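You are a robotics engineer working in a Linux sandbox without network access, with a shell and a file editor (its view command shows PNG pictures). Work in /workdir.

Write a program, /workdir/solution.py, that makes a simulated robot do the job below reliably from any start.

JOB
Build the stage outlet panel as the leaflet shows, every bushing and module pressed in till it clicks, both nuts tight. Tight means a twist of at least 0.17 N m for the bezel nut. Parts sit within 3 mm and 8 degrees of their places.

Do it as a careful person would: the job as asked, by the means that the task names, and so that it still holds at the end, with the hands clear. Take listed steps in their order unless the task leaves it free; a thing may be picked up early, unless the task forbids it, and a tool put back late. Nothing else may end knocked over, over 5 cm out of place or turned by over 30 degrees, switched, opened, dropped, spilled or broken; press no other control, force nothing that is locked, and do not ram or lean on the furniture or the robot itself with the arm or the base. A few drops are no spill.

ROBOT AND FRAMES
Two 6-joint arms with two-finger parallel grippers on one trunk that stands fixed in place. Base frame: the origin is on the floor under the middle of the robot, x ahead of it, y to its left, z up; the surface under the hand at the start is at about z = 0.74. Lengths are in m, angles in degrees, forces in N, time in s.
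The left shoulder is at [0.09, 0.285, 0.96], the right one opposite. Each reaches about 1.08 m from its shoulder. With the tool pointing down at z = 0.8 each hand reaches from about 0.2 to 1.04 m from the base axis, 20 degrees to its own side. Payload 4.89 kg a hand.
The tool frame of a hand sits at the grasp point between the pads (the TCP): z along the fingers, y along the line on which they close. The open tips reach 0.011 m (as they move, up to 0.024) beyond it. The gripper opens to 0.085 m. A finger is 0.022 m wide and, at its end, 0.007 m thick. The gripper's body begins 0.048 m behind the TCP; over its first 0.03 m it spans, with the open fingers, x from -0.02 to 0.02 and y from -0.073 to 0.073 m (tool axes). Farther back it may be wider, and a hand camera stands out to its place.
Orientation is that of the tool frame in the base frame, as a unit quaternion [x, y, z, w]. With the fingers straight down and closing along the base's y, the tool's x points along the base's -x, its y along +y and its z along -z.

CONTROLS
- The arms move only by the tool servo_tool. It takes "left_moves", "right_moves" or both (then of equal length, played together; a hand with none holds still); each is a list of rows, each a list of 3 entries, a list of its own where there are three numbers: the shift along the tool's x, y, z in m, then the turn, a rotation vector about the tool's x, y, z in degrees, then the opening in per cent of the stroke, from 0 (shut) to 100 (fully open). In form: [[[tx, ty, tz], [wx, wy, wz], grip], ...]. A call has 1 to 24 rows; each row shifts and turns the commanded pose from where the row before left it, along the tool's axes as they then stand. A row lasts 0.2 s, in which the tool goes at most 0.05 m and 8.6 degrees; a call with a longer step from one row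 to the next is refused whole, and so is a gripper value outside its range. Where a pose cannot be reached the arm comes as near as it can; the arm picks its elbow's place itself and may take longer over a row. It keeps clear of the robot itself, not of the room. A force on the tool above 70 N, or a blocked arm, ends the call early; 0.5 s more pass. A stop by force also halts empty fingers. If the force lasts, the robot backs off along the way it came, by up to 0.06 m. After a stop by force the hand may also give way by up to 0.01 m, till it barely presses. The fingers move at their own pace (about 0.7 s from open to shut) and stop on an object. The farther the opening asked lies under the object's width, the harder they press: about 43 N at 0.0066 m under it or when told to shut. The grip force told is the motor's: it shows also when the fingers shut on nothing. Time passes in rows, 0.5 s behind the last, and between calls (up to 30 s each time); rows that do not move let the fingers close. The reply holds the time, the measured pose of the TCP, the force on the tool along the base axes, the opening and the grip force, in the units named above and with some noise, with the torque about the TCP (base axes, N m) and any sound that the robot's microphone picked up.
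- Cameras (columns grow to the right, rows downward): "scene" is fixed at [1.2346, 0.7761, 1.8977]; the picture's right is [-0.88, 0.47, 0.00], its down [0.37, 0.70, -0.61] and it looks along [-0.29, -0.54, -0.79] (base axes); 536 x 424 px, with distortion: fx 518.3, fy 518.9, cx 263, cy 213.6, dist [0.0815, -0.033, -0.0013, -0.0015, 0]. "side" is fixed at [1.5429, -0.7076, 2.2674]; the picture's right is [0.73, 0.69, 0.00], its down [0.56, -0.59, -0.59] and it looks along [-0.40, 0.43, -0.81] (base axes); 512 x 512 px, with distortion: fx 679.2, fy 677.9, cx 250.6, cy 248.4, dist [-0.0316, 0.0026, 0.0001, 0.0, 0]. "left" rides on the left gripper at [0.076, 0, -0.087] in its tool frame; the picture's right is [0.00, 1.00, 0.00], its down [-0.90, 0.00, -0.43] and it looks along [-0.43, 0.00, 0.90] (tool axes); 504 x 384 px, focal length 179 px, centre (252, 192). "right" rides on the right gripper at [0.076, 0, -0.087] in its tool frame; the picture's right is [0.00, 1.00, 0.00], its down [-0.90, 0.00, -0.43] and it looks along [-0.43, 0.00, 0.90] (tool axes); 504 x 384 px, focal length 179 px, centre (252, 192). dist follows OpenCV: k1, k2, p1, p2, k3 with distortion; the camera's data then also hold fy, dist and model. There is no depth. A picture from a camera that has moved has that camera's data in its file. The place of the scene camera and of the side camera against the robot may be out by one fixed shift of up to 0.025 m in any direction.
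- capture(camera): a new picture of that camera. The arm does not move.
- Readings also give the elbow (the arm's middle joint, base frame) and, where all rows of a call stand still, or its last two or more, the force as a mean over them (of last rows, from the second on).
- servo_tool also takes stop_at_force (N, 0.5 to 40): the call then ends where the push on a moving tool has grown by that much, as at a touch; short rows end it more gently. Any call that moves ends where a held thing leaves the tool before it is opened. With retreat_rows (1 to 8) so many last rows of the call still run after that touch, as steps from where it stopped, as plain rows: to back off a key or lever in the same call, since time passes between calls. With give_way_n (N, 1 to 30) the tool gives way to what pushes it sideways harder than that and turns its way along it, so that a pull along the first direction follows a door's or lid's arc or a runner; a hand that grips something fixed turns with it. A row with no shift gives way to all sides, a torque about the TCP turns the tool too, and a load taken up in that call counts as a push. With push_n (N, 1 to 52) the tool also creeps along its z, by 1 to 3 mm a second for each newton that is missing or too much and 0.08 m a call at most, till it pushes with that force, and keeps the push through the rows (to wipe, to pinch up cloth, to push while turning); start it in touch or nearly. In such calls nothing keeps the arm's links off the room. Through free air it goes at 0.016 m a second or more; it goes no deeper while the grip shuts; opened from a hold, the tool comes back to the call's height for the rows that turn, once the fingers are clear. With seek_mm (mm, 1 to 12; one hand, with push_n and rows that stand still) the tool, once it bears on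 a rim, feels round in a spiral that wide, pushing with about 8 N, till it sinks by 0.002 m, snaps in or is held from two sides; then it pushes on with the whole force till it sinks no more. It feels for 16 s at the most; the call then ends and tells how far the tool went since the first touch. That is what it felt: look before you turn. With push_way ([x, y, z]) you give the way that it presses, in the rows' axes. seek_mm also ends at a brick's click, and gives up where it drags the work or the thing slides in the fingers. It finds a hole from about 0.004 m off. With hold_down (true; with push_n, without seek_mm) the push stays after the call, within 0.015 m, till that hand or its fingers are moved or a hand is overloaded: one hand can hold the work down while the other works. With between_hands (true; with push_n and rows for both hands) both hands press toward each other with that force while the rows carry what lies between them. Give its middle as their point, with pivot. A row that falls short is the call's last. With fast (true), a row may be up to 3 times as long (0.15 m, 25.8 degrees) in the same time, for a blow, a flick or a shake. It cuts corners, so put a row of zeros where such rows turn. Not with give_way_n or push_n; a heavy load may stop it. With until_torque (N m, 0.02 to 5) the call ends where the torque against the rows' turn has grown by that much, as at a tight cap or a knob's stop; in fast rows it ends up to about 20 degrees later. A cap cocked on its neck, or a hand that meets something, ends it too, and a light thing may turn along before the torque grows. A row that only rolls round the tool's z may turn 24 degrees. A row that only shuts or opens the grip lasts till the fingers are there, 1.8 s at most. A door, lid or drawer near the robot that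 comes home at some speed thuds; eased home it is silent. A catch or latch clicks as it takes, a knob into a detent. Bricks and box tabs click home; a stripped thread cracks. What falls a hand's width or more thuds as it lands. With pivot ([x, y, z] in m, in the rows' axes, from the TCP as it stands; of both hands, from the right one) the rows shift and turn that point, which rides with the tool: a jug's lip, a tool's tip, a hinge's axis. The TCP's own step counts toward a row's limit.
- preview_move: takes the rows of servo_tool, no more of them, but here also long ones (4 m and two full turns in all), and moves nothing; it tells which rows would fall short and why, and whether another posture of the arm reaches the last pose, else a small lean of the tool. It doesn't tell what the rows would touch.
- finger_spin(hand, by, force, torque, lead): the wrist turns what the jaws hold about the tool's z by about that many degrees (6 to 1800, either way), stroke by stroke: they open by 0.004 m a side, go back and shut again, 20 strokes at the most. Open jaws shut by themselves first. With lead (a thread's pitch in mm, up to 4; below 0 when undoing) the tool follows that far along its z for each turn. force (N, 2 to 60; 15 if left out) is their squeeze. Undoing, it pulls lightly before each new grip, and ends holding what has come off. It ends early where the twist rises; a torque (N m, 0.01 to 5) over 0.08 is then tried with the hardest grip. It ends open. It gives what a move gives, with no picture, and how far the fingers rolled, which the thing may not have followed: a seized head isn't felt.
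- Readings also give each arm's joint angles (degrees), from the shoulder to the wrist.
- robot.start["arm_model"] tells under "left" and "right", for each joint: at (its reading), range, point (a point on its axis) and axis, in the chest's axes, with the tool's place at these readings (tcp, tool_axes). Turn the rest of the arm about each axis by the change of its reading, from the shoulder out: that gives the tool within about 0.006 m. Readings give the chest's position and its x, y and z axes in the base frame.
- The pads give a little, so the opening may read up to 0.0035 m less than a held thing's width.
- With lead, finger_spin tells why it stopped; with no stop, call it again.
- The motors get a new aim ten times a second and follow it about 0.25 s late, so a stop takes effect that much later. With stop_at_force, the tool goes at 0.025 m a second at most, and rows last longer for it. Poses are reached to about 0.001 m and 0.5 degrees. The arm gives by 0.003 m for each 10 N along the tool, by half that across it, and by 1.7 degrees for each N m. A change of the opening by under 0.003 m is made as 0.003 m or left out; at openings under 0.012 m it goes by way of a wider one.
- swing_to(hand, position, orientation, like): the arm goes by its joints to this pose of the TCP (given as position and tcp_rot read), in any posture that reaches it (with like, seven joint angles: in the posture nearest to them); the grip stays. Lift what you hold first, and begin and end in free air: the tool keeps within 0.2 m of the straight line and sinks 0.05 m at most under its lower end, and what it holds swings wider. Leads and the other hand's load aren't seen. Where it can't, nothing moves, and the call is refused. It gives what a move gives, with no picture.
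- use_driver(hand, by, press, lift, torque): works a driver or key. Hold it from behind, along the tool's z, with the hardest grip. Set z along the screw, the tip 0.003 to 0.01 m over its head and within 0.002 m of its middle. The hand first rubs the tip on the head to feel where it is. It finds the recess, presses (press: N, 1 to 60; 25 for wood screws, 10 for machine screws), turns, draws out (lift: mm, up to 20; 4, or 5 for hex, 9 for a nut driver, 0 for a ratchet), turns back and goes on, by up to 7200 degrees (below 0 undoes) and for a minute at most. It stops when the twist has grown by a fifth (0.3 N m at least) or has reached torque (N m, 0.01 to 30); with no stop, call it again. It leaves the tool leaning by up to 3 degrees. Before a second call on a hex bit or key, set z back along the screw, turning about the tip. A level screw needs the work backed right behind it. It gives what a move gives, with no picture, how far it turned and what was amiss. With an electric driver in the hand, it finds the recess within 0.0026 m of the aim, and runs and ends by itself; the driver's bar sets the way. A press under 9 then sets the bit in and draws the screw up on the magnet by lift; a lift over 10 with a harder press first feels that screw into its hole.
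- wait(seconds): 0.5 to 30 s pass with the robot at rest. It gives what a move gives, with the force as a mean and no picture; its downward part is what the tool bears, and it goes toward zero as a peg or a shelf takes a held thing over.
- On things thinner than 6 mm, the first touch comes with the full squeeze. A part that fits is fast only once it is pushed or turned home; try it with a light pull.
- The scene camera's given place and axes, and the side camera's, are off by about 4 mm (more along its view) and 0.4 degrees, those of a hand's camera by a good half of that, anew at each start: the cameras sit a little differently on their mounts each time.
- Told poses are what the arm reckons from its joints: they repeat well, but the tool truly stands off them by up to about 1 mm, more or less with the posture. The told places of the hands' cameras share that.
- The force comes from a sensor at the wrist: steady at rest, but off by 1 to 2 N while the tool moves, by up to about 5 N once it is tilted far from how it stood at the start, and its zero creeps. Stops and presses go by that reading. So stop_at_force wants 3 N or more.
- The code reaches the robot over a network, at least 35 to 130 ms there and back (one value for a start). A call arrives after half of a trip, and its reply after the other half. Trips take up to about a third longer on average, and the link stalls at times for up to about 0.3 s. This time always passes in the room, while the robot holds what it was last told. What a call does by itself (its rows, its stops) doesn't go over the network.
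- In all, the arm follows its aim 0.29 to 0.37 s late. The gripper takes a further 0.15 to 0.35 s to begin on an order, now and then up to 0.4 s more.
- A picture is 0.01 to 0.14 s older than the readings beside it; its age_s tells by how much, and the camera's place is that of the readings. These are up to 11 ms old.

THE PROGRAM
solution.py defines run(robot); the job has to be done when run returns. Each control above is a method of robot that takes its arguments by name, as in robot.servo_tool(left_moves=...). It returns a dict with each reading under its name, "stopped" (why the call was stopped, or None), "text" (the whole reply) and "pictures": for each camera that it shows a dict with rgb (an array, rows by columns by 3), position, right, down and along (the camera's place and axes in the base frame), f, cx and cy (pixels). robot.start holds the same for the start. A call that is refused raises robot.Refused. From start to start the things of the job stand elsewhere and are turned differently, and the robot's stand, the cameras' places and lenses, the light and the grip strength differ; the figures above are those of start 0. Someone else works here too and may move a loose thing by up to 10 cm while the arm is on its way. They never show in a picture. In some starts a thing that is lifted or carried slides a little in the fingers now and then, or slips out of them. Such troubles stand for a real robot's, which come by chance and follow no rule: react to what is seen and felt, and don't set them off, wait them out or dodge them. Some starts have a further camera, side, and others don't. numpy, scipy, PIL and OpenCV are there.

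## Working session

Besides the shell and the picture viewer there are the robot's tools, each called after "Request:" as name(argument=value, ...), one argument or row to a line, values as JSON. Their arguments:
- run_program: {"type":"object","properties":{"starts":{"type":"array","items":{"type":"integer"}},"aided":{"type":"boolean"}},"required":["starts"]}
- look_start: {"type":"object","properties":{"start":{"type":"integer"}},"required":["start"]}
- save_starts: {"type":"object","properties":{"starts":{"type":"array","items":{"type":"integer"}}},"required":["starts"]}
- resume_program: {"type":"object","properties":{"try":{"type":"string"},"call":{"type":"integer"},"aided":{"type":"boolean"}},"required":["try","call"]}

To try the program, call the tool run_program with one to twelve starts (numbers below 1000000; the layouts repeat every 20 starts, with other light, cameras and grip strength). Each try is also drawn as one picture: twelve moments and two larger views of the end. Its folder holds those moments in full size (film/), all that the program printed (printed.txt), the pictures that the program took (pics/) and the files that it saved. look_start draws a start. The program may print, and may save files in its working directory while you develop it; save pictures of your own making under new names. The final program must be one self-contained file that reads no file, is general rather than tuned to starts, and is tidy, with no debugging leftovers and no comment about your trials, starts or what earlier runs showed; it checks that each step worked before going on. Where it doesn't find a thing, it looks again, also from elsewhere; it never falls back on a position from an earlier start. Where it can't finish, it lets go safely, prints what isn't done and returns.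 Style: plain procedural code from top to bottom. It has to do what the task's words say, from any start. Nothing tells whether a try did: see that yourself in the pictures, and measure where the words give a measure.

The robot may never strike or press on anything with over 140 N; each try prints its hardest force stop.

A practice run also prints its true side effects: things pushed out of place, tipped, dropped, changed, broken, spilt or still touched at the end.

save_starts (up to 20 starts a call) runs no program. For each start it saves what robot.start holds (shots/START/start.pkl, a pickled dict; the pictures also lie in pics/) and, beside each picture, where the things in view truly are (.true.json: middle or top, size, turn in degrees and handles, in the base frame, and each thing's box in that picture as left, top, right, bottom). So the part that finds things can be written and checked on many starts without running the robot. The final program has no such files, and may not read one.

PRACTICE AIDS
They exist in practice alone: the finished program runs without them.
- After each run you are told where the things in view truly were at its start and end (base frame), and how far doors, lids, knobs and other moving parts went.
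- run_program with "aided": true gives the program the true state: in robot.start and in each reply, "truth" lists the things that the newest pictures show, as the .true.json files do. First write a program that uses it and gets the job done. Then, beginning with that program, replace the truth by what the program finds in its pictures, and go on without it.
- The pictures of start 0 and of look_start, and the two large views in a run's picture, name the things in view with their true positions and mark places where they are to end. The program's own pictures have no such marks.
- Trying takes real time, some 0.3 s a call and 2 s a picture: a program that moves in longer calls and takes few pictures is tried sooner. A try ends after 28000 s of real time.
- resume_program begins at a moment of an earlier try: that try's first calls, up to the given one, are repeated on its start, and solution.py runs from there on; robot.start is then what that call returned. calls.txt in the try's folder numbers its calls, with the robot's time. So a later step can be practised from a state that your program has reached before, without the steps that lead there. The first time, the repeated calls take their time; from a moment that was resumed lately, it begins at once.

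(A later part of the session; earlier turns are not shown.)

```bash
cd /workdir && cat src/80_handling.py src/90_job.py
```

```text
# ------------------------------------------------------------------ handling

def viewpoint(hand, at, thing, opening):
    """A pose like the one given from which the camera looks along the fingers at the thing."""
    model = MODELS[thing["kind"]]
    middle = apply(inv(at) @ thing["pose"], [0, 0, model[0][4]])
    for shift in (76, 55, 35, 15, 0):
        for back in max(40, max(model[0][1:3]) - 40) + np.arange(0, 100, 15):
            pose = at @ frame(middle - [shift, 0, back])
            if room(apply(pose, hand_skin(opening))) > 10 and strain(hand, pose) + strain(hand, raised(pose, 20)) < np.inf:
                return pose
    return raised(at, 40)


def clear_opening(thing, at, width):
    """An opening that frees a thing and leaves the fingers room."""
    for extra in (16 if has_tumbled(thing["kind"], thing["pose"]) else 10, 7):
        if room(apply(raised(at, 3), hand_skin(width + extra)), thing) > 3:
            return max(13, width + extra)
    return max(13, width + 4.5)


def pick(thing, hand, hold):
    """Takes a thing and lifts it a little. Gives False if it faces another way than planned."""
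    kind, (grasp, width) = thing["kind"], hold
    opening = clear_opening(thing, thing["pose"] @ grasp, width)
    travel(hand, viewpoint(hand, thing["pose"] @ grasp, thing, opening), opening)
    views = [look(hand)]
    locate(thing, views)
    watch(views[0])
    if kind in MARKS and not has_tumbled(kind, thing["pose"]):
        before, thing["pose"] = thing["pose"], read_face(views[0], kind, thing["pose"])
        if abs(yaw_of(inv(before) @ thing["pose"])) > 10:
            return False
    top = apply(thing["pose"], skin(MODELS[kind], 8.0))[:, 2].max()
    height = top - apply(thing["pose"] @ grasp, hand_skin(opening))[:, 2].min() + 6
    travel(hand, raised(thing["pose"] @ grasp, height))
    views.append(look(hand))
    locate(thing, views[1:])
    locate(thing, views)
    watch(views[1])
    at = thing["pose"] @ grasp
    # The fingers come down in the plane of their pads.
    move(hand, frame(height * ([0, 0, 1] - at[2, 1] * at[:3, 1])) @ at, step=10)
    # A flat strip is so low that the fingertips feel for what it lies on.
    flat = lies_flat(kind, thing["pose"])
    if move(hand, raised(at, -3 * flat), step=4, still=1, stop_at_force=8 - 3 * flat) and tool(hand)[2, 3] > at[2, 3] + 2:
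        thing["astray"] = True
        raise RuntimeError("the fingers met something beside the " + kind)
    if flat:
        move(hand, raised(tool(hand), 1.2), step=3, still=1)
    move(hand, opening=max(0, width - 9), still=2)
    if abs(opening_of(hand) - width + 1) > 3 or opening_of(hand) < 1.2:
        move(hand, opening=opening, still=2)
        thing["astray"] = True
        raise RuntimeError("the fingers missed the " + kind)
    state["held"], state["pressed"] = thing, None
    thing.update({"in hand": inv(tool(hand)) @ thing["pose"], "width": width})
    if kind != "strip" or "taken from" not in thing:
        thing["taken from"] = thing["pose"]
    # The fingers have centred it.
    thing["in hand"][1, 3] = inv(grasp)[1, 3]
    move(hand, raised(state["aim"][hand], 10), step=5, still=1)
    settle(hand)
    check_hold(hand, 0.3)
    return True


def hand_over(giver, goal):
    """Passes a strip that is held by its edges to the other hand, which takes it by its faces. Gives the rest of the carry."""
    strip, taker = state["held"], OTHER[giver]
    slant = things("box")[0]["pose"] @ twist([-60, 0, 120, 45 * SIDE[giver], 0, 0])
    offers = [slant @ turned(yaw) @ flip @ inv(strip["in hand"]) for yaw in (0, 180)
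              for flip in (np.eye(4), twist([0, 0, MODELS["strip"][0][4], 180, 0, 0]))]
    offer = min(offers, key=lambda pose: strain(giver, pose) if pose[2, 2] < 0 else np.inf)
    strip["in hand"] = inv(offer) @ slant
    travel(giver, offer)
    check_hold(giver, 0)
    options = []
    for (grasp, width), x in product(holds("strip", goal), (0, -12, 12, -24, 24)):
        hold = frame((x, 0, 0)) @ grasp, width
        gap = distance(gripper(opening_of(giver) + 10), offer, apply(slant @ hold[0], hand_skin(16))).min()
        cost, end = hold_cost(taker, strip, goal, hold)
        options.append((cost + strain(taker, slant @ hold[0]) + abs(x) / 20 + 20 * ramp(gap, 12, 0), hold, end))
    _, (grasp, width), end = min(options, key=lambda option: option[0])
    move(taker, strip["pose"] @ frame((0, 0, 70)) @ grasp, opening=16, still=2)
    settle(taker)
    pose = fit([look(taker)], MODELS["strip"], strip["pose"], (0.3, 2, 0, 0, 0, 1), axes=strip["pose"])[0]
    move(taker, pose @ grasp, step=6, still=1, stop_at_force=10)
    move(taker, opening=0, still=2)
    taken = 1.2 < opening_of(taker) < 5 and norm(tool(taker) - pose @ grasp) < 6
    idle = giver if taken else taker
    if taken:
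        strip.update({"in hand": inv(tool(taker)) @ pose, "width": width})
        state["active"] = taker
    move(idle, opening=opening_of(idle) + 10, still=2)
    move(idle, state["aim"][idle] @ frame((0, 0, -90)), rest_pose(idle), step=20, still=2)
    settle(idle)
    if not taken:
        raise RuntimeError("the other hand missed the strip")
    return {"hand": taker, "end": end}


def carry_to(hand, pose, **options):
    return move(hand, pose @ inv(state["held"]["in hand"]), still=1, **options)


def release(hand):
    """Opens the fingers and draws them off."""
    thing, state["held"] = state["held"], None
    thing["pose"] = tool(hand) @ thing["in hand"]
    move(hand, opening=clear_opening(thing, tool(hand), thing["width"]), still=2)
    move(hand, raised(state["aim"][hand], 25), step=8, still=1)
    settle(hand)


def set_down(hand, pose):
    """Puts the held thing on the table."""
    thing, state["pressed"] = state["held"], None
    travel(hand, raised(pose, 24 if thing["kind"] == "strip" else 10) @ inv(thing["in hand"]))
    check_hold(hand, 0)
    carry_to(hand, raised(pose, -2), step=2, stop_at_force=5)
    move(hand, tool(hand), step=3)
    release(hand)
    thing["pose"] = pose


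def insert(hand, base, place):
    """Puts the held thing into its place on another, feeling round for it, and lets go."""
    thing = state["held"]
    kind, depth, size = thing["kind"], DEPTHS[thing["kind"]], max(MODELS[thing["kind"]][0][1:3])
    if base["kind"] == "box":
        base["pose"] = state["box"][hand]
    travel(hand, raised(base["pose"] @ place, depth + 10) @ inv(thing["in hand"]))
    state["pressed"] = thing
    pose, share = fit([check_hold(hand)], MODELS[base["kind"]], base["pose"], (1, 1, 0.15, 0, 0, 0.4), around(base))
    if share > 0.55:
        base["pose"] = pose
    goal = base["pose"] @ place

    def height():
        return (tool(hand) @ thing["in hand"])[2, 3] - goal[2, 3]

    for count in range(32):
        reach, bearing = 0.42 * np.sqrt(count), 2.4 * count
        aim = goal @ frame((reach * np.cos(bearing), reach * np.sin(bearing), 0), reach * np.sin(1.7 * count) * 50 / size)
        carry_to(hand, raised(aim, depth + 2), step=5)
        settle(hand)
        carry_to(hand, raised(aim, depth - 4), step=1.5)
        entered = height() < depth - 2.2
        if entered:
            carry_to(hand, raised(aim, -1), step=3, stop_at_force=10)
            if height() > 3 or kind not in TUMBLES:
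                check_hold(hand, 0)
            if thing.get("clicked") or height() < 3 and tilt_of(tool(hand) @ thing["in hand"]) < 500 / size:
                if kind in CLICKING:
                    press(hand, thing, 42)
                release(hand)
                thing["pose"] = frame((*thing["pose"][:2, 3], goal[2, 3]), yaw_of(thing["pose"]))
                return locate(thing, [look(hand)])
        carry_to(hand, raised(aim, depth + 2), step=6)
        if entered or count % 4 == 0:
            check_hold(hand)
    raise RuntimeError("the %s does not go in" % kind)


def press(hand, thing, force):
    """Pushes down bit by bit till a thing clicks, then eases off."""
    level, state["pressed"] = tool(hand)[2, 3], thing
    for _ in range(force // 4):
        if thing.get("clicked") or force_on(hand)[2] > force or tool(hand)[2, 3] < level - 5:
            break
        move(hand, raised(state["aim"][hand], -3), step=4, still=1)
    move(hand, tool(hand), step=5, still=1)


def fingertips_on(thing, top, opening, shift=(0, 0, 0)):
    """The hand and its pose to press on a point of a thing and to shift from there; no hand if there is no room."""
    options = [(99, None, None)]
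    for hand, yaw, pitch in product(SIDE, range(0, 360, 30), (0, 10, -10, 20, -20, 30, -30, 45, -45)):
        at = frame(top, yaw) @ tool_pose(0, 0, 0, 0, pitch) @ frame((-11 * np.sign(pitch), 0, -fingertip(opening)))
        cost = strain(hand, at) + strain(hand, raised(at, 50)) + strain(hand, frame(shift) @ at) + abs(pitch) / 5
        if cost < options[-1][0] and min(room(apply(pose, hand_skin(opening)), thing) for pose in (at, frame(shift) @ at)) > 1:
            options.append((cost, hand, at))
    return options[-1][1:]


def press_home(thing):
    """Presses a thing that sits in its hole with the fingertips."""
    opening = 14 * (thing["kind"] == "bushing")
    hand, at = fingertips_on(thing, apply(thing["pose"], [0, 0, MODELS[thing["kind"]][0][4]]), opening)
    if not hand:
        raise RuntimeError("there is no room to press the " + thing["kind"])
    travel(hand, raised(at, 10), opening)
    move(hand, raised(at, -2), step=2, still=1, stop_at_force=6)
    press(hand, thing, 58)
    move(hand, raised(state["aim"][hand], 25), step=8, still=1)
    if not thing.get("clicked"):
        print("The %s was pressed hard, but no click was heard." % thing["kind"])


def drag(thing):
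    """Draws a thing that the fingers cannot get round into the open, with a light press on its top."""
    kind, model = thing["kind"], MODELS[thing["kind"]]
    points, options = apply(thing["pose"], skin(model, 4.0)), []
    top = apply(thing["pose"], [HOLDS[kind][0][0], 0, model[0][4] / 2 + model[0][3] / 4])
    top[2] = skyline(5, None)[cells_of(top[None])][0] - 5
    steps = skyline(2, thing) - points[:, 2].min()
    space = np.minimum(4 * distance_transform_edt((steps < 7) & (steps > -20)), 40)
    for bearing, length in product(np.radians(range(0, 360, 30)), (15, 30, 50, 70)):
        shift = length * np.array([np.cos(bearing), np.sin(bearing), 0])
        if min(room(points + part * shift + [0, 0, 3], thing) for part in np.linspace(0.2, 1, 9)) > 0:
            options.append((length / 8 - space[cells_of(points + shift)].mean(), shift))
    thing["astray"] = True
    for _, shift in sorted(options, key=lambda option: option[0])[:6]:
        hand, at = fingertips_on(thing, top + 5 * shift / norm(shift), 0, shift)
        if hand:
            travel(hand, raised(at, 12), 0)
            if move(hand, raised(at, -10), step=3, still=1, stop_at_force=5):
                touch = raised(tool(hand), -1.5)
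                move(hand, touch, frame(shift) @ touch, step=6, still=1, stop_at_force=20)
            move(hand, raised(tool(hand), 25), step=8, still=1)
            return
    raise RuntimeError("there is no hold on the " + kind)


def screw(nut, tight):
    """Runs a nut down its stud: till it is tight, or else till just over the bezel. Tells whether it got there."""
    hand = min(SIDE, key=lambda name: strain(name, tool_pose(*nut["pose"][:3, 3] + [0, 0, 30])))
    seat, done = raised(state["box"][hand] @ nut["place"], -THREAD), False
    for count in range(8):
        gap = np.clip(nut["pose"][2, 3] - seat[2, 3], 0, THREAD)
        at = tool_pose(*seat[:2, 3], seat[2, 3] + gap + HOLDS["nut"][0][2] + fingertip(22))
        if count == 0:
            travel(hand, raised(at, 20), 30)
        move(hand, at, opening=30, step=8, still=1)
        by = 900 if tight else np.clip(360 * (gap - 1) / PITCH, 30, 900)
        reply = note(state["robot"].finger_spin(hand=hand, by=float(by), force=20, torque=TORQUE if tight else 0.08, lead=PITCH))
        state["aim"][hand], state["grip"][hand] = tool(hand), opening_of(hand) / 0.85
        view = look(hand)
        pose, share = max((fit([view], MODELS["nut"], raised(seat, z), (0.2, 0.2, 1, 0, 0, 0)) for z in (0, 2, 4, 6)),
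                          key=lambda option: option[1])
        if share < 0.5 and not tight:
            nut["astray"] = True
            raise RuntimeError("the nut is not on its stud")
        nut["pose"] = pose
        done = pose[2, 3] - seat[2, 3] < 1.7 and (not tight or "rose to the torque" in str(reply["stopped"]))
        if done:
            break
    move(hand, raised(state["aim"][hand], 25), step=8, still=1)
    return done


# ------------------------------------------------------------------ the job

def is_at(thing, goal):
    off = inv(goal) @ thing["pose"]
    yaw = min(abs(wrap(yaw_of(off) + turn)) for turn in ALIKE.get(thing["kind"], [0]))
    size = max(MODELS[thing["kind"]][0][1:3])
    return norm(off[:2, 3]) < 3 and -9 < off[2, 3] < 2.5 and tilt_of(off) < 300 / size and yaw < 7.6


def mount(kind, base, place):
    """Takes one step toward having a thing of a kind in its place on another. Tells whether it is there."""
    goal, parts = base["pose"] @ place, [thing for thing in loose() if thing["kind"] == kind]
    for thing in parts:
        if thing.get("clicked") or is_at(thing, goal):
            thing["place"] = place
            if kind in CLICKING and not thing.get("clicked"):
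                press_home(thing)
            thing["placed"] = kind != "nut" or screw(thing, False)
            return thing["placed"]

    def effort(part):
        way = norm(part["pose"][:3, 3] - goal[:3, 3]) / 100
        in_the_way = (abs(apply(inv(things("box")[0]["pose"]), part["pose"][:3, 3])[:2]) < (70, 95)).all()
        return way if in_the_way else way + min(plan_carry(part, part["pose"], goal)["cost"], 20) + 5

    for thing in sorted(parts, key=effort):
        carry, last = plan(thing, goal)
        if carry["cost"] < np.inf:
            break
    else:
        return drag(thing)
    thing["pose"] = carry["start"]
    if pick(thing, carry["hand"], carry["hold"]):
        if lies_flat(thing["kind"], thing["pose"]):
            carry = hand_over(carry["hand"], goal)
        if last:
            insert(carry["hand"], base, inv(base["pose"]) @ carry["end"])
        else:
            set_down(carry["hand"], carry["end"])
    return False


def free_hand():
    """After a mishap: sets down what the hand still holds, or else draws the hand back."""
    hand, thing = state["active"], state["held"]
    if thing:
        hold, pose = (inv(thing["in hand"]), thing["width"]), tool(hand) @ thing["in hand"]
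        thing["pose"] = pose
        stops = [resting(thing, spot, turned(yaw) @ (pose if tilt_of(pose) > 15 else turned(yaw_of(pose))))
                 for spot in free_spots(thing) for yaw in ((0, -45, 45, -90, 90) if thing["kind"] in TUMBLES else (0,))]
        stops = [thing["taken from"]] + (stops if thing["width"] > 5 else [])
        set_down(hand, min((hold_cost(hand, thing, stop, hold) for stop in stops), key=lambda option: option[0])[1])
    elif hand:
        move(hand, raised(state["aim"][hand], 20), step=10, still=2)
        settle(hand)


def persist(step, *arguments):
    """Repeats a step till it has worked, putting mishaps right in between. Tells whether it did."""
    mishap = False
    for _ in range(16):
        try:
            state["costs"] = {}
            if mishap:
                free_hand()
            mishap = False
            for thing in loose():
                if thing.get("astray") and not thing.get("clicked"):
                    search(thing)
            if step(*arguments):
                return True
        except (RuntimeError, state["robot"].Refused) as trouble:
            print("Trying again: %s." % trouble)
            mishap = True
    return False


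def withdraw():
    if state["held"]:
        free_hand()
    if state["active"]:
        park(state["active"])
    return True


def build():
    """Follows the leaflet. Gives the names of the steps that are not done."""
    steps = ([("bushing", "box", (0, y, FLOOR - 8)) for y in (62, -62, 0)]
             + [("strip", "box", (0, y, FLOOR)) for y in (31, -31)]
             + [(name + " plate", "box", (0, y, RIM - 6)) for name, y in (("data", 62), ("audio", 0), ("power", -62))]
             + [("audio module", "audio plate", (x, y, -12)) for x in (36, -36) for y in (-14.5, 14.5)]
             + [(name + " module", name + " plate", (x, 0, -12)) for name in ("data", "power") for x in (36, -36)]
             + [("bezel", "box", (0, 0, RIM + 4))]
             + [("nut", "box", (0, y, RIM + 14 + THREAD)) for y in (-110, 110)])
    found = persist(survey)
    for number, (kind, base, place) in enumerate(steps):
        if not (found and persist(mount, kind, things(base)[0], frame(place))):
            return [step[0] for step in steps[number:]] + ["tightening the nuts"]
    # One nut alone would lever the bezel up, so both are run down first; the first one tightened is checked again.
    first, second = sorted(things("nut"), key=lambda nut: -nut["pose"][1, 3])
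    return [] if all(persist(screw, nut, True) for nut in (first, second, first)) else ["tightening the nuts"]


def run(robot):
    state.update({"robot": robot, "readings": dict(robot.start), "things": [], "table": 740.0, "box": {},
                  "table colour": {}, "held": None, "pressed": None, "active": None,
                  "grip": {hand: 100.0 for hand in SIDE}, "mount": {hand: np.eye(4) for hand in SIDE}})
    state["aim"] = {hand: tool(hand) for hand in SIDE}
    missing = build()
    if not persist(withdraw):
        missing.append("taking the hands clear")
    print("Not done: %s." % ", ".join(missing) if missing else "The panel is built and both nuts are tight.")
```

```bash
cd /workdir && cat tools/fails.py tools/off.py tools/sum.py dev/log.py dev/drop.py tools/ed.py; cat dev/x1.py | head -3
```

```text
"""fails.py RUN:STEP[:k] ... : the close views nearest the truth in a step, with the present recognition"""
exec(open('/workdir/tools/off.py').read())
INV={v:k for k,v in NAMES.items()}; rows=[]
def case(a):
    run,step,*kk=a.split(':'); D=LOG(run); step=int(step); n0=D['snaps'][step][0]; n1=D['snaps'][step+1][0] if step+1 in D['snaps'] else 1e9
    R=[r for r in D['recog'] if r[0] and n0<r[0][0]<n1]; C=[]
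    if kk and int(kk[0])>40: R=[r for r in D['recog'] if r[0][0]==int(kk[0])]
    elif kk: R=[R[int(kk[0])]]
    for r in R[:8]:
        raw=[v for v in D['views'] if v['n']==r[0][0]][0]; t=raw['things'][r[1]]; k=t['kind']; m=MODELS[k]
        ts=[x for x in raw['truth'] or [] if x['name']==INV.get(k,k) and all(norm(middle_of(m,o['pose'])-np.array(x['centre'])*1000)>6 for o in raw['things'] if o is not t and o['kind']==k)]
        C.append((norm(np.array(ts[0]['centre'][:2])*1000-r[2][:2,3]) if ts else 99,len(C),r,ts[:1]))
    C=[c for c in C if c[0]<25][:1] or C
    d,_,r,ts=min(C); vs=[VIEW(run,n) for n in r[0]]; t=state['things'][r[1]]
    return vs,t,r,ts
if __name__=='__main__':
  for a in sys.argv[1:]:
    vs,t,r,ts=case(a); m=MODELS[t['kind']]; sv=[singled_out(v,t) for v in vs]; t0=time.time()
    seed=r[2] if t['kind'] in TUMBLES else (sightings(sv,t,r[2][:2,3],30)+[r[2]])[0]
    sc,T=recognise(sv,t,seed,t["pose"])
    print(a,r[0],'seed',r[2][:3,3].round(),round(yaw_of(r[2])),'true',[(x['centre'],x['yaw'],x['tilt']) for x in ts],'got',middle_of(m,T).round(),round(tilt_of(T)),f'{sc:.2f} was {r[4]:.2f} like {likeness(sv,t["kind"],T):.2f} {time.time()-t0:.0f}s')
    rows.append(np.hstack([draw(v,m,T,200,pad=25) for v in (vs*3)[:3]]))
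  if len(rows)%2: rows.append(rows[0]*0)
  cv2.imwrite('/workdir/v/a.png',np.vstack([np.hstack(rows[i:i+2]) for i in range(0,len(rows),2)]))
import os; os.environ['OMP_NUM_THREADS']=os.environ['OPENBLAS_NUM_THREADS']='1'
import sys,glob,json,pickle,itertools,time; sys.path.insert(0,'/workdir/tools')
for f in sorted(glob.glob('/workdir/src/*.py')): exec(compile(open(f).read(),f,'exec'))
from mont import mont
np.set_printoptions(precision=2,suppress=True,linewidth=170,legacy='1.25')
NAMES={'cable bushing':'bushing','barrier strip':'strip','power faceplate':'power plate','audio faceplate':'audio plate','data faceplate':'data plate','panel bezel':'bezel','bezel nut':'nut'}
def true_things(truth):
    out=[]
    for t in truth or []:
        k=NAMES.get(t['name'],t['name']); c=np.array(t['centre'])*1000
        out.append((k,frame((c[0],c[1],t['foot_top_z'][0]*1000),t['yaw']-(0 if k=='strip' else 90))))
    return out
def survey_views(run,s):
    state.clear(); state.update(mount={h:np.eye(4) for h in SIDE},things=[],table=740.0); state['table colour']={}
    raw=pickle.load(open(f'/workdir/runs/{run:03d}_start{s}/views.pkl','rb'))
    vs=[make_view(r['hand'],r['rgb'],r['told'],r['f'],(252,192),r['tool'],r['opening']) for r in raw]
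    tt={}
    for r in raw:
        for k,p in true_things(r['truth']): tt[(k,*p[:2,3])]=(k,p)
    return vs,list(tt.values())
def draw(view,model,pose,size=400,pad=8,others=()):
    p,t=visible_edges(view,model,pose,others,2.0); px=project(view,apply(pose,p))
    if len(px)==0: return np.zeros((size,size,3),np.uint8)
    c=(px.min(0)+px.max(0))/2; k=size/((px.max(0)-px.min(0)).max()+2*pad)
    M=np.array([[k,0,size/2-k*c[0]],[0,k,size/2-k*c[1]]])
    im=cv2.warpAffine(view['rgb'][:,:,::-1],M,(size,size),flags=cv2.INTER_CUBIC)
    for q in (px-c)*k+size/2: cv2.circle(im,(int(round(q[0])),int(round(q[1]))),1,(255,0,255),-1)
    return im
_LOGS={}
def LOG(run):
    if run not in _LOGS:
        d=glob.glob(f'/workdir/runs/{run}*/log.pkl'); d=[x for x in d if x.split('/')[-2]==run] or d; D=pickle.load(open(d[0],'rb')); D['dir']=d[0][:-8]; _LOGS[run]=D
    D=_LOGS[run]; state.clear(); state.update(pickle.loads(pickle.dumps(D['state'])),costs={}); return D
def VIEW(run,n):
    D=LOG(run); r=[v for v in D['views'] if v['n']==n][0]
    k=[v['n'] for v in D['views']].index(n)
    fs=[f for f in sorted(glob.glob(D['dir']+'/pics/*.png'),key=lambda f:int(f.split('/')[-1].split('_')[0]))][-len(D['views']):]
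    v=make_view(r['hand'],cv2.imread(fs[k])[:,:,::-1].copy(),r['told'],r['f'],(252,192),r['tool'],r['opening'])
    v['n']=n; v['things']=r['things']; v['truth']=r['truth']; v['held']=r['held']; v['file']=fs[k]; state['things']=[dict(t) for t in r['things']]
    state['held']=r['held'] and [t for t in state['things'] if (t['pose']==r['held']['pose']).all()][0]
    return v
def crop(view,point,half=40,size=400,gain=1.0):
    c=project(view,np.array([point]))[0]; k=size/(2*half)
    im=cv2.warpAffine(view['rgb'][:,:,::-1],np.array([[k,0,size/2-k*c[0]],[0,k,size/2-k*c[1]]]),(size,size),flags=cv2.INTER_CUBIC)
    return np.clip(im*gain,0,255).astype('u1')
def shape_fit(make,p0,items,iters=6,cal=False,sp=(5,5,0.01,0,0,5),prior=0.3):
    """items: [views,T]"""
    p=np.array(p0,float); items=[[v,T] for v,T in items]
    for it in range(iters):
        A=[];B=[];Q=[]
        for item in items:
            if cal:
                state['mount'][item[0][0]['hand']]=np.eye(4); MODELS['box']=make(p)
                if it in (0,2,4): item[1]=calibrate(item[0][0]['hand'],item[0],item[1])
            else: item[1],q=fit(item[0],make(p),item[1],sp); Q.append(q)
        for vs,T in items:
            JJ=[];PP=[];bb=[]
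            for v in vs:
                pts,tan=visible_edges(v,make(p),T)
                if len(pts)<8: continue
                found,nor,w=match_edges(v,T,pts,tan,3 if it<3 and not cal else 2)
                res=lambda v,T,P:((project(v,apply(T,P))-found)*nor).sum(1)
                base=res(v,T,pts); m0=make(p)
                def edge_d(pr):
                    side=abs(prism_distance(pr[:3]+(-999,999)+pr[5:],pts))
                    return np.where(side<1e-6,abs(prism_distance(pr,pts)),9+side)+9*(pr[7]=='plain')
                own=np.argmin([edge_d(pr) for pr in m0],0); J=[]
                for i in range(len(p)):
                    m1=make(p+0.01*np.eye(len(p))[i]); P=pts.copy()
                    for j,(a,b) in enumerate(zip(m0,m1)):
                        s=own==j
                        P[s,0]=(P[s,0]-a[5])*b[1]/a[1]+b[5];P[s,1]=(P[s,1]-a[6])*b[2]/a[2]+b[6]
                        P[s,2]=(P[s,2]-a[3])*((b[4]-b[3])/(a[4]-a[3]) if a[4]>a[3] else 1)+b[3]
                    J.append((res(v,T,P)-base)/0.01)
                Jp=[(res(v,T@twist(0.01*np.eye(6)[i]),pts)-base)/0.01 for i in ((0,1,2,5) if cal else [i for i in range(6) if sp[i]>0.1])]
                if cal: Jp+=[(res({**v,'pose':v['pose']@twist(0.01*np.eye(6)[i])},T,pts)-base)/0.01 for i in range(6)]
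                ww=np.sqrt(w/(1+(base/(1.0 if it<3 else 0.6))**2))[:,None]
                JJ.append(np.array(J).T*ww);PP.append(np.array(Jp).T*ww);bb.append(base*ww[:,0])
            J=np.vstack(JJ);Jp=np.vstack(PP);b=np.concatenate(bb); pi=np.linalg.pinv(Jp,1e-4)
            A.append(J-Jp@(pi@J));B.append(b-Jp@(pi@b))
        A=np.vstack(A);B=np.concatenate(B)
        p-=np.linalg.solve(A.T@A+np.eye(len(p))*prior,A.T@B)
    print(p,'q',np.round(Q,2)); return p,items
import sys,glob,re
for d in sorted(glob.glob(f'/workdir/runs/{sys.argv[1]}*')):
    print('##',d.split('/')[-1])
    for blk in open(d+'/log.txt').read().split('=== step ')[1:]:
        L=blk.split('\n'); out=[]; miss=0
        for l in L:
            if l.startswith('RECOG'):
                m=re.search(r'-> \[([^\]]*)\] y\S+ t(\S+) score (\S+)',l); s=float(m[3])
                if s>0.8:
                    te=re.search(r'TRUE-est \[([^\]]*)\].*tilt (\d+)',l); e=sum(float(x)**2 for x in te[1].split())**.5 if te else 0
                    out.append(f"{'x%d '%miss if miss else ''}({','.join(str(round(float(x))) for x in m[1].split())} t{float(m[2]):.0f} {s:.2f}"+(f" ERR{e:.0f} t{te[2]}" if e>3 else '')+')'); miss=0
                else: miss+=1
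                continue
            w=None
            if l.startswith('PRINT'): w=re.sub(r'PRINT (Trying again: )?|the |audio |data |power |module ?|plate ?|bushing ?|strip ?|nut ?|bezel ?|\.','',l)[:22].replace('slipped out of fingers','OUT').replace('is not where it was','notthere')
            elif l.startswith(('DRAG','FAILED','SLID')): w=l.split()[0]
            elif 'Error' in l: w=l[:80]
            elif 'passed its limit' in l and not l.split()[2]=='move': w='FORCE:'+l.split()[2]
            if w: out.append(('x%d '%miss if miss else '')+w); miss=0
        if out: print(' '.join(L[0].split()[:2]),':',' '.join(out if len(out)<13 else out[:10]+['...']+out[-2:]))


# ================= development logging (not part of the final program)
import pickle as _pk, time as _time, traceback as _tb, sys as _sys, base64 as _b64, zlib as _zl
np.set_printoptions(precision=1,suppress=True,linewidth=200)
_D={'n':0,'views':[],'log':[],'snaps':{},'lines':[],'step':0}
_NAMES={'cable bushing':'bushing','barrier strip':'strip','power faceplate':'power plate','audio faceplate':'audio plate','data faceplate':'data plate','panel bezel':'bezel','bezel nut':'nut'}
def _p(*a): _D['lines'].append(' '.join(str(x) for x in a))
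def _ps(T): return f"{T[:3,3]} y{yaw_of(T):.1f} t{tilt_of(T):.1f}"
def _six(T): return np.r_[T[:3,3],Rotation.from_matrix(T[:3,:3]).as_rotvec(degrees=True)]
def _truth(kind,pose):
    h=max(p[4] for p in MODELS[kind])/2; c=apply(pose,[0,0,h])
    ts=[t for t in state['readings'].get('truth') or [] if _NAMES.get(t['name'],t['name'])==kind]
    if not ts: return ''
    t=min(ts,key=lambda t:norm(np.array(t['centre'])*1000-c))
    return f" TRUE-est {np.array(t['centre'])*1000-c} yaw {t['yaw']-(0 if kind=='strip' else 90)} tilt {t['tilt']}"
_note=note
def note(r):
    _D['n']+=1; _D['log'].append({k:v for k,v in r.items() if k!='pictures'}|{'n':_D['n']})
    _note(r)
    if 'fingers rolled' in r['text']: _line('SPIN',state['active'])
    return r
_KNOWN=('t:','left_','right_','chest','left joints allow','right joints allow')
def _line(tag,hand):
    r=state['readings']; extra=[l for l in r['text'].split('\n') if not l.startswith(_KNOWN)]
    q=tool_coordinates(hand,tool(hand)); e=q-tool_coordinates(hand,state['aim'][hand]); held=state['held']
    _p(f"  #{_D['n']} t{r['t']} {tag} {hand[0]} {q} e{e[:3]} F{force_on(hand)} T{r[hand+'_wrist_torque']} op {opening_of(hand):.1f}/{r[hand+'_grip_force']}",*extra,_truth(held['kind'],tool(hand)@held['in hand']) if held else '')
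_move=move
def move(hand,*a,**k):
    o=_move(hand,*a,**k); _line(_sys._getframe(1).f_code.co_name,hand); return o
_look=look
def look(hand):
    v=_look(hand); v['n']=_D['n']
    _D['views'].append({k:v[k] for k in ('hand','told','pose','f','tool','opening','n')}|{'truth':state['readings'].get('truth'),'things':[dict(t) for t in state['things']],'held':state['held'] and dict(state['held'])})
    return v
_fit=fit
def fit(views,model,pose,*a,**k):
    T,q=_fit(views,model,pose,*a,**k); kind=([n for n in MODELS if MODELS[n] is model]+['?'])[0]
    who=_sys._getframe(1).f_code.co_name
    if who=='recognise' or (who=='check_hold' and len(a)>2): return T,q
    _p(f"    fit/{who} {kind} {[v.get('n') for v in views]} {_ps(T)} d{_six(inv(pose)@T)} q{q:.2f}"+(_truth(kind,T) if kind!='?' else ''))
    _D.setdefault('fits',[]).append((who,kind,[v.get('n') for v in views],pose,T,q))
    return T,q
_plan=plan
def plan(thing,*a,**k):
    t0=_time.time(); o=_plan(thing,*a,**k); c=o[0]; h=c.get('hand')
    _p(f"PLAN {thing['kind']} at {_ps(thing['pose'])} cost {c['cost']:.1f} {h} last {o[1]} ({_time.time()-t0:.1f}s)",*([f"w{c['hold'][1]}",tool_coordinates(h,c['start']@c['hold'][0]),tool_coordinates(h,c['end']@c['hold'][0])] if h else []))
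    return o
_recognise=recognise
def recognise(views,thing,seed,last):
    t0=_time.time(); s,T=_recognise(views,thing,seed,last)
    _p(f"RECOG {thing['kind']} {[v.get('n') for v in views]} seed {_ps(seed)} -> {_ps(T)} score {s:.2f} ({_time.time()-t0:.1f}s)"+_truth(thing['kind'],T))
    _D.setdefault('recog',[]).append(([v.get('n') for v in views],[i for i,t in enumerate(state['things']) if t is thing][0],seed,T,s)); _D.setdefault("lasts",[]).append(last)
    return s,T
_check_hold=check_hold
def check_hold(hand,*a):
    t=state['held']; b=t['in hand']; v=_check_hold(hand,*a); m=MODELS[t['kind']]; d=middle_of(m,t['pose'])-middle_of(m,v['tool']@b)
    if norm(d)>1.2: _p(f"SLID {t['kind']} [{v['n']}] by {d} rot {_six(t['in hand']@inv(b))[3:]}"+_truth(t['kind'],t['pose']))
    return v
_print=print
def print(*a): _p('PRINT',*a); _print(*a)
_persist=persist
def persist(step,*a):
    if step is withdraw: return _persist(step,*a)
    if step is not survey: _D['step']+=1
    if _D['step']<_D.get('from',0): return True
    if _D['step']>_LAST: raise KeyboardInterrupt
    _D['snaps'][_D['step']]=(_D['n'],_pk.dumps(_state()))
    _p(f"=== step {_D['step']} {a[0] if step is mount else step.__name__} at call {_D['n']} real {_time.time()-_D['t0']:.0f}s")
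    return _persist(step,*a)
def _state(): return {k:v for k,v in state.items() if k not in('robot','readings','costs')}
_search=search
def search(thing):
    _D['snaps'][f"n{_D['n']}"]=(_D['n'],_pk.dumps(_state()),_D['step']); _p(f"SEARCH {thing['kind']} from {_ps(thing['pose'])} at n{_D['n']}")
    _D['searches']=_D.get('searches',[])+[_D['step']]
    if _D['searches'].count(_D['step'])>_MAXSEARCH: raise KeyboardInterrupt
    return _search(thing)
_MAXSEARCH=4
_run=run
def run(robot):
    _D['t0']=_time.time()
    try:
        if _RESUME:
            _D['from'],_D['n'],s=_pk.loads(_zl.decompress(_b64.b64decode(_RESUME)))
            state.update(_pk.loads(s)); state.update(robot=robot,readings=dict(robot.start),costs={})
            (globals().get('experiment') or build)()
        else: _run(robot)
    except KeyboardInterrupt: _print('cut at step',_D['step'])
    except Exception as e:
        _p(_tb.format_exc()); _print('EXC',repr(e),'step',_D['step'])
    _p(f"END real {_time.time()-_D['t0']:.0f}s")
    open('log.txt','w').write('\n'.join(_D['lines'])+'\n'); _D['state']=_state()
    _pk.dump(_D,open('log.pkl','wb'))
_drag=drag
def drag(t):
    _p('DRAG',t['kind']); return _drag(t)
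_KINDS=globals().get('_KINDS') or list(COUNTS)
_m2=move; _dropped=set()
def move(hand,*poses,**k):
    fr=_sys._getframe(1); t=state['held']
    if t and fr.f_code.co_name=='travel' and fr.f_back.f_code.co_name=='insert' and t['kind'] in _KINDS and _D['step'] not in _dropped:
        _dropped.add(_D['step']); rng=np.random.default_rng(int(abs(state['box']['left'][0,3])*1e6)%99991+_D['step'])
        n=int(rng.integers(1,max(2,len(poses)-1)))
        _m2(hand,*poses[:n],step=20); _move(hand,*poses[n:n+3],opening=t['width']+9,step=20,still=1)
        _p('DROP',t['kind'],_ps(tool(hand)@t['in hand'])); lose(hand)
    o=_move(hand,*poses,**k); _line(fr.f_code.co_name,hand); return o
_pp=persist; _print=lambda *a:None
def persist(step,*a):
    if step is not mount: return _pp(step,*a)
    try: ok=_pp(step,*a)
    except KeyboardInterrupt:
        if _D['step']>_LAST: raise
        ok=False
    except Exception:
        _p(_tb.format_exc().replace('Traceback','TRACE')); ok=False
    if not ok:
        _p('FAILED',a[0])
        try: free_hand()
        except RuntimeError: pass
        ts=[t for t in loose() if t['kind']==a[0] and 'in hand' in t]
        for t in ts[:1]: t['placed']=True; t['astray']=False
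        if 'plate' in a[0] or a[0] in ('bezel','nut'): raise KeyboardInterrupt
    return True
_s3=search
def search(thing):
    n=len(_D.get('recog',[])); _D['recog0']=n; return _s3(thing)
_r3=recognise
def recognise(*a):
    if len(_D.get('recog',[]))-_D['recog0']>13: raise KeyboardInterrupt
    return _r3(*a)
_MAXSEARCH=6
import glob
def ed(n,*pairs):
    p=glob.glob(f'/workdir/src/{n}_*.py')[0]; s=open(p).read()
    for a,b in zip(pairs[::2],pairs[1::2]):
        assert s.count(a)==1,(n,s.count(a),a)
        s=s.replace(a,b)
    open(p,'w').write(s)
def cut(n,start,end,new):
    p=glob.glob(f'/workdir/src/{n}_*.py')[0]; s=open(p).read(); i=s.index(start); j=s.index(end,i)
    open(p,'w').write(s[:i]+new+s[j:])
_KINDS=["audio module","data module","power module","bezel","nut"]
_KINDS=globals().get('_KINDS') or list(COUNTS)
_m2=move; _dropped=set()
```

```bash
cd /workdir && python3 tools/mk.py && tail -3 solution.py && cat tools/mk.py
```

```text
    _p('DRAG',t['kind']); return _drag(t)
_RESUME=''
_LAST=99
"""mk.py [final] [resume=RUNDIR:STEP] [last=N] [extra=file]"""
import sys,glob,pickle,base64,zlib
o=dict((a.split('=')+[1])[:2] for a in sys.argv[1:])
s=''.join(open(f).read() for f in sorted(glob.glob('/workdir/src/*.py')))
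if 'final' not in o:
    r=''
    if 'resume' in o:
        d,step=o['resume'].split(':'); D=pickle.load(open(glob.glob(f'/workdir/runs/{d}*/log.pkl')[0],'rb'))
        if step[0]=='n': n,st,step=D['snaps'][step]
        else: n,st=(D['n'],pickle.dumps(D['state'])) if step=='end' else D['snaps'][int(step)]
        r=base64.b64encode(zlib.compress(pickle.dumps((D['step'] if step=='end' else int(step),n,st)))).decode(); print('resume at call',n)
    s+=open('/workdir/dev/log.py').read()+f"_RESUME={r!r}\n_LAST={o.get('last',99)}\n"
    if 'extra' in o: s+=open(o['extra']).read()
open('/workdir/solution.py','w').write(s); compile(s,'solution.py','exec')
```

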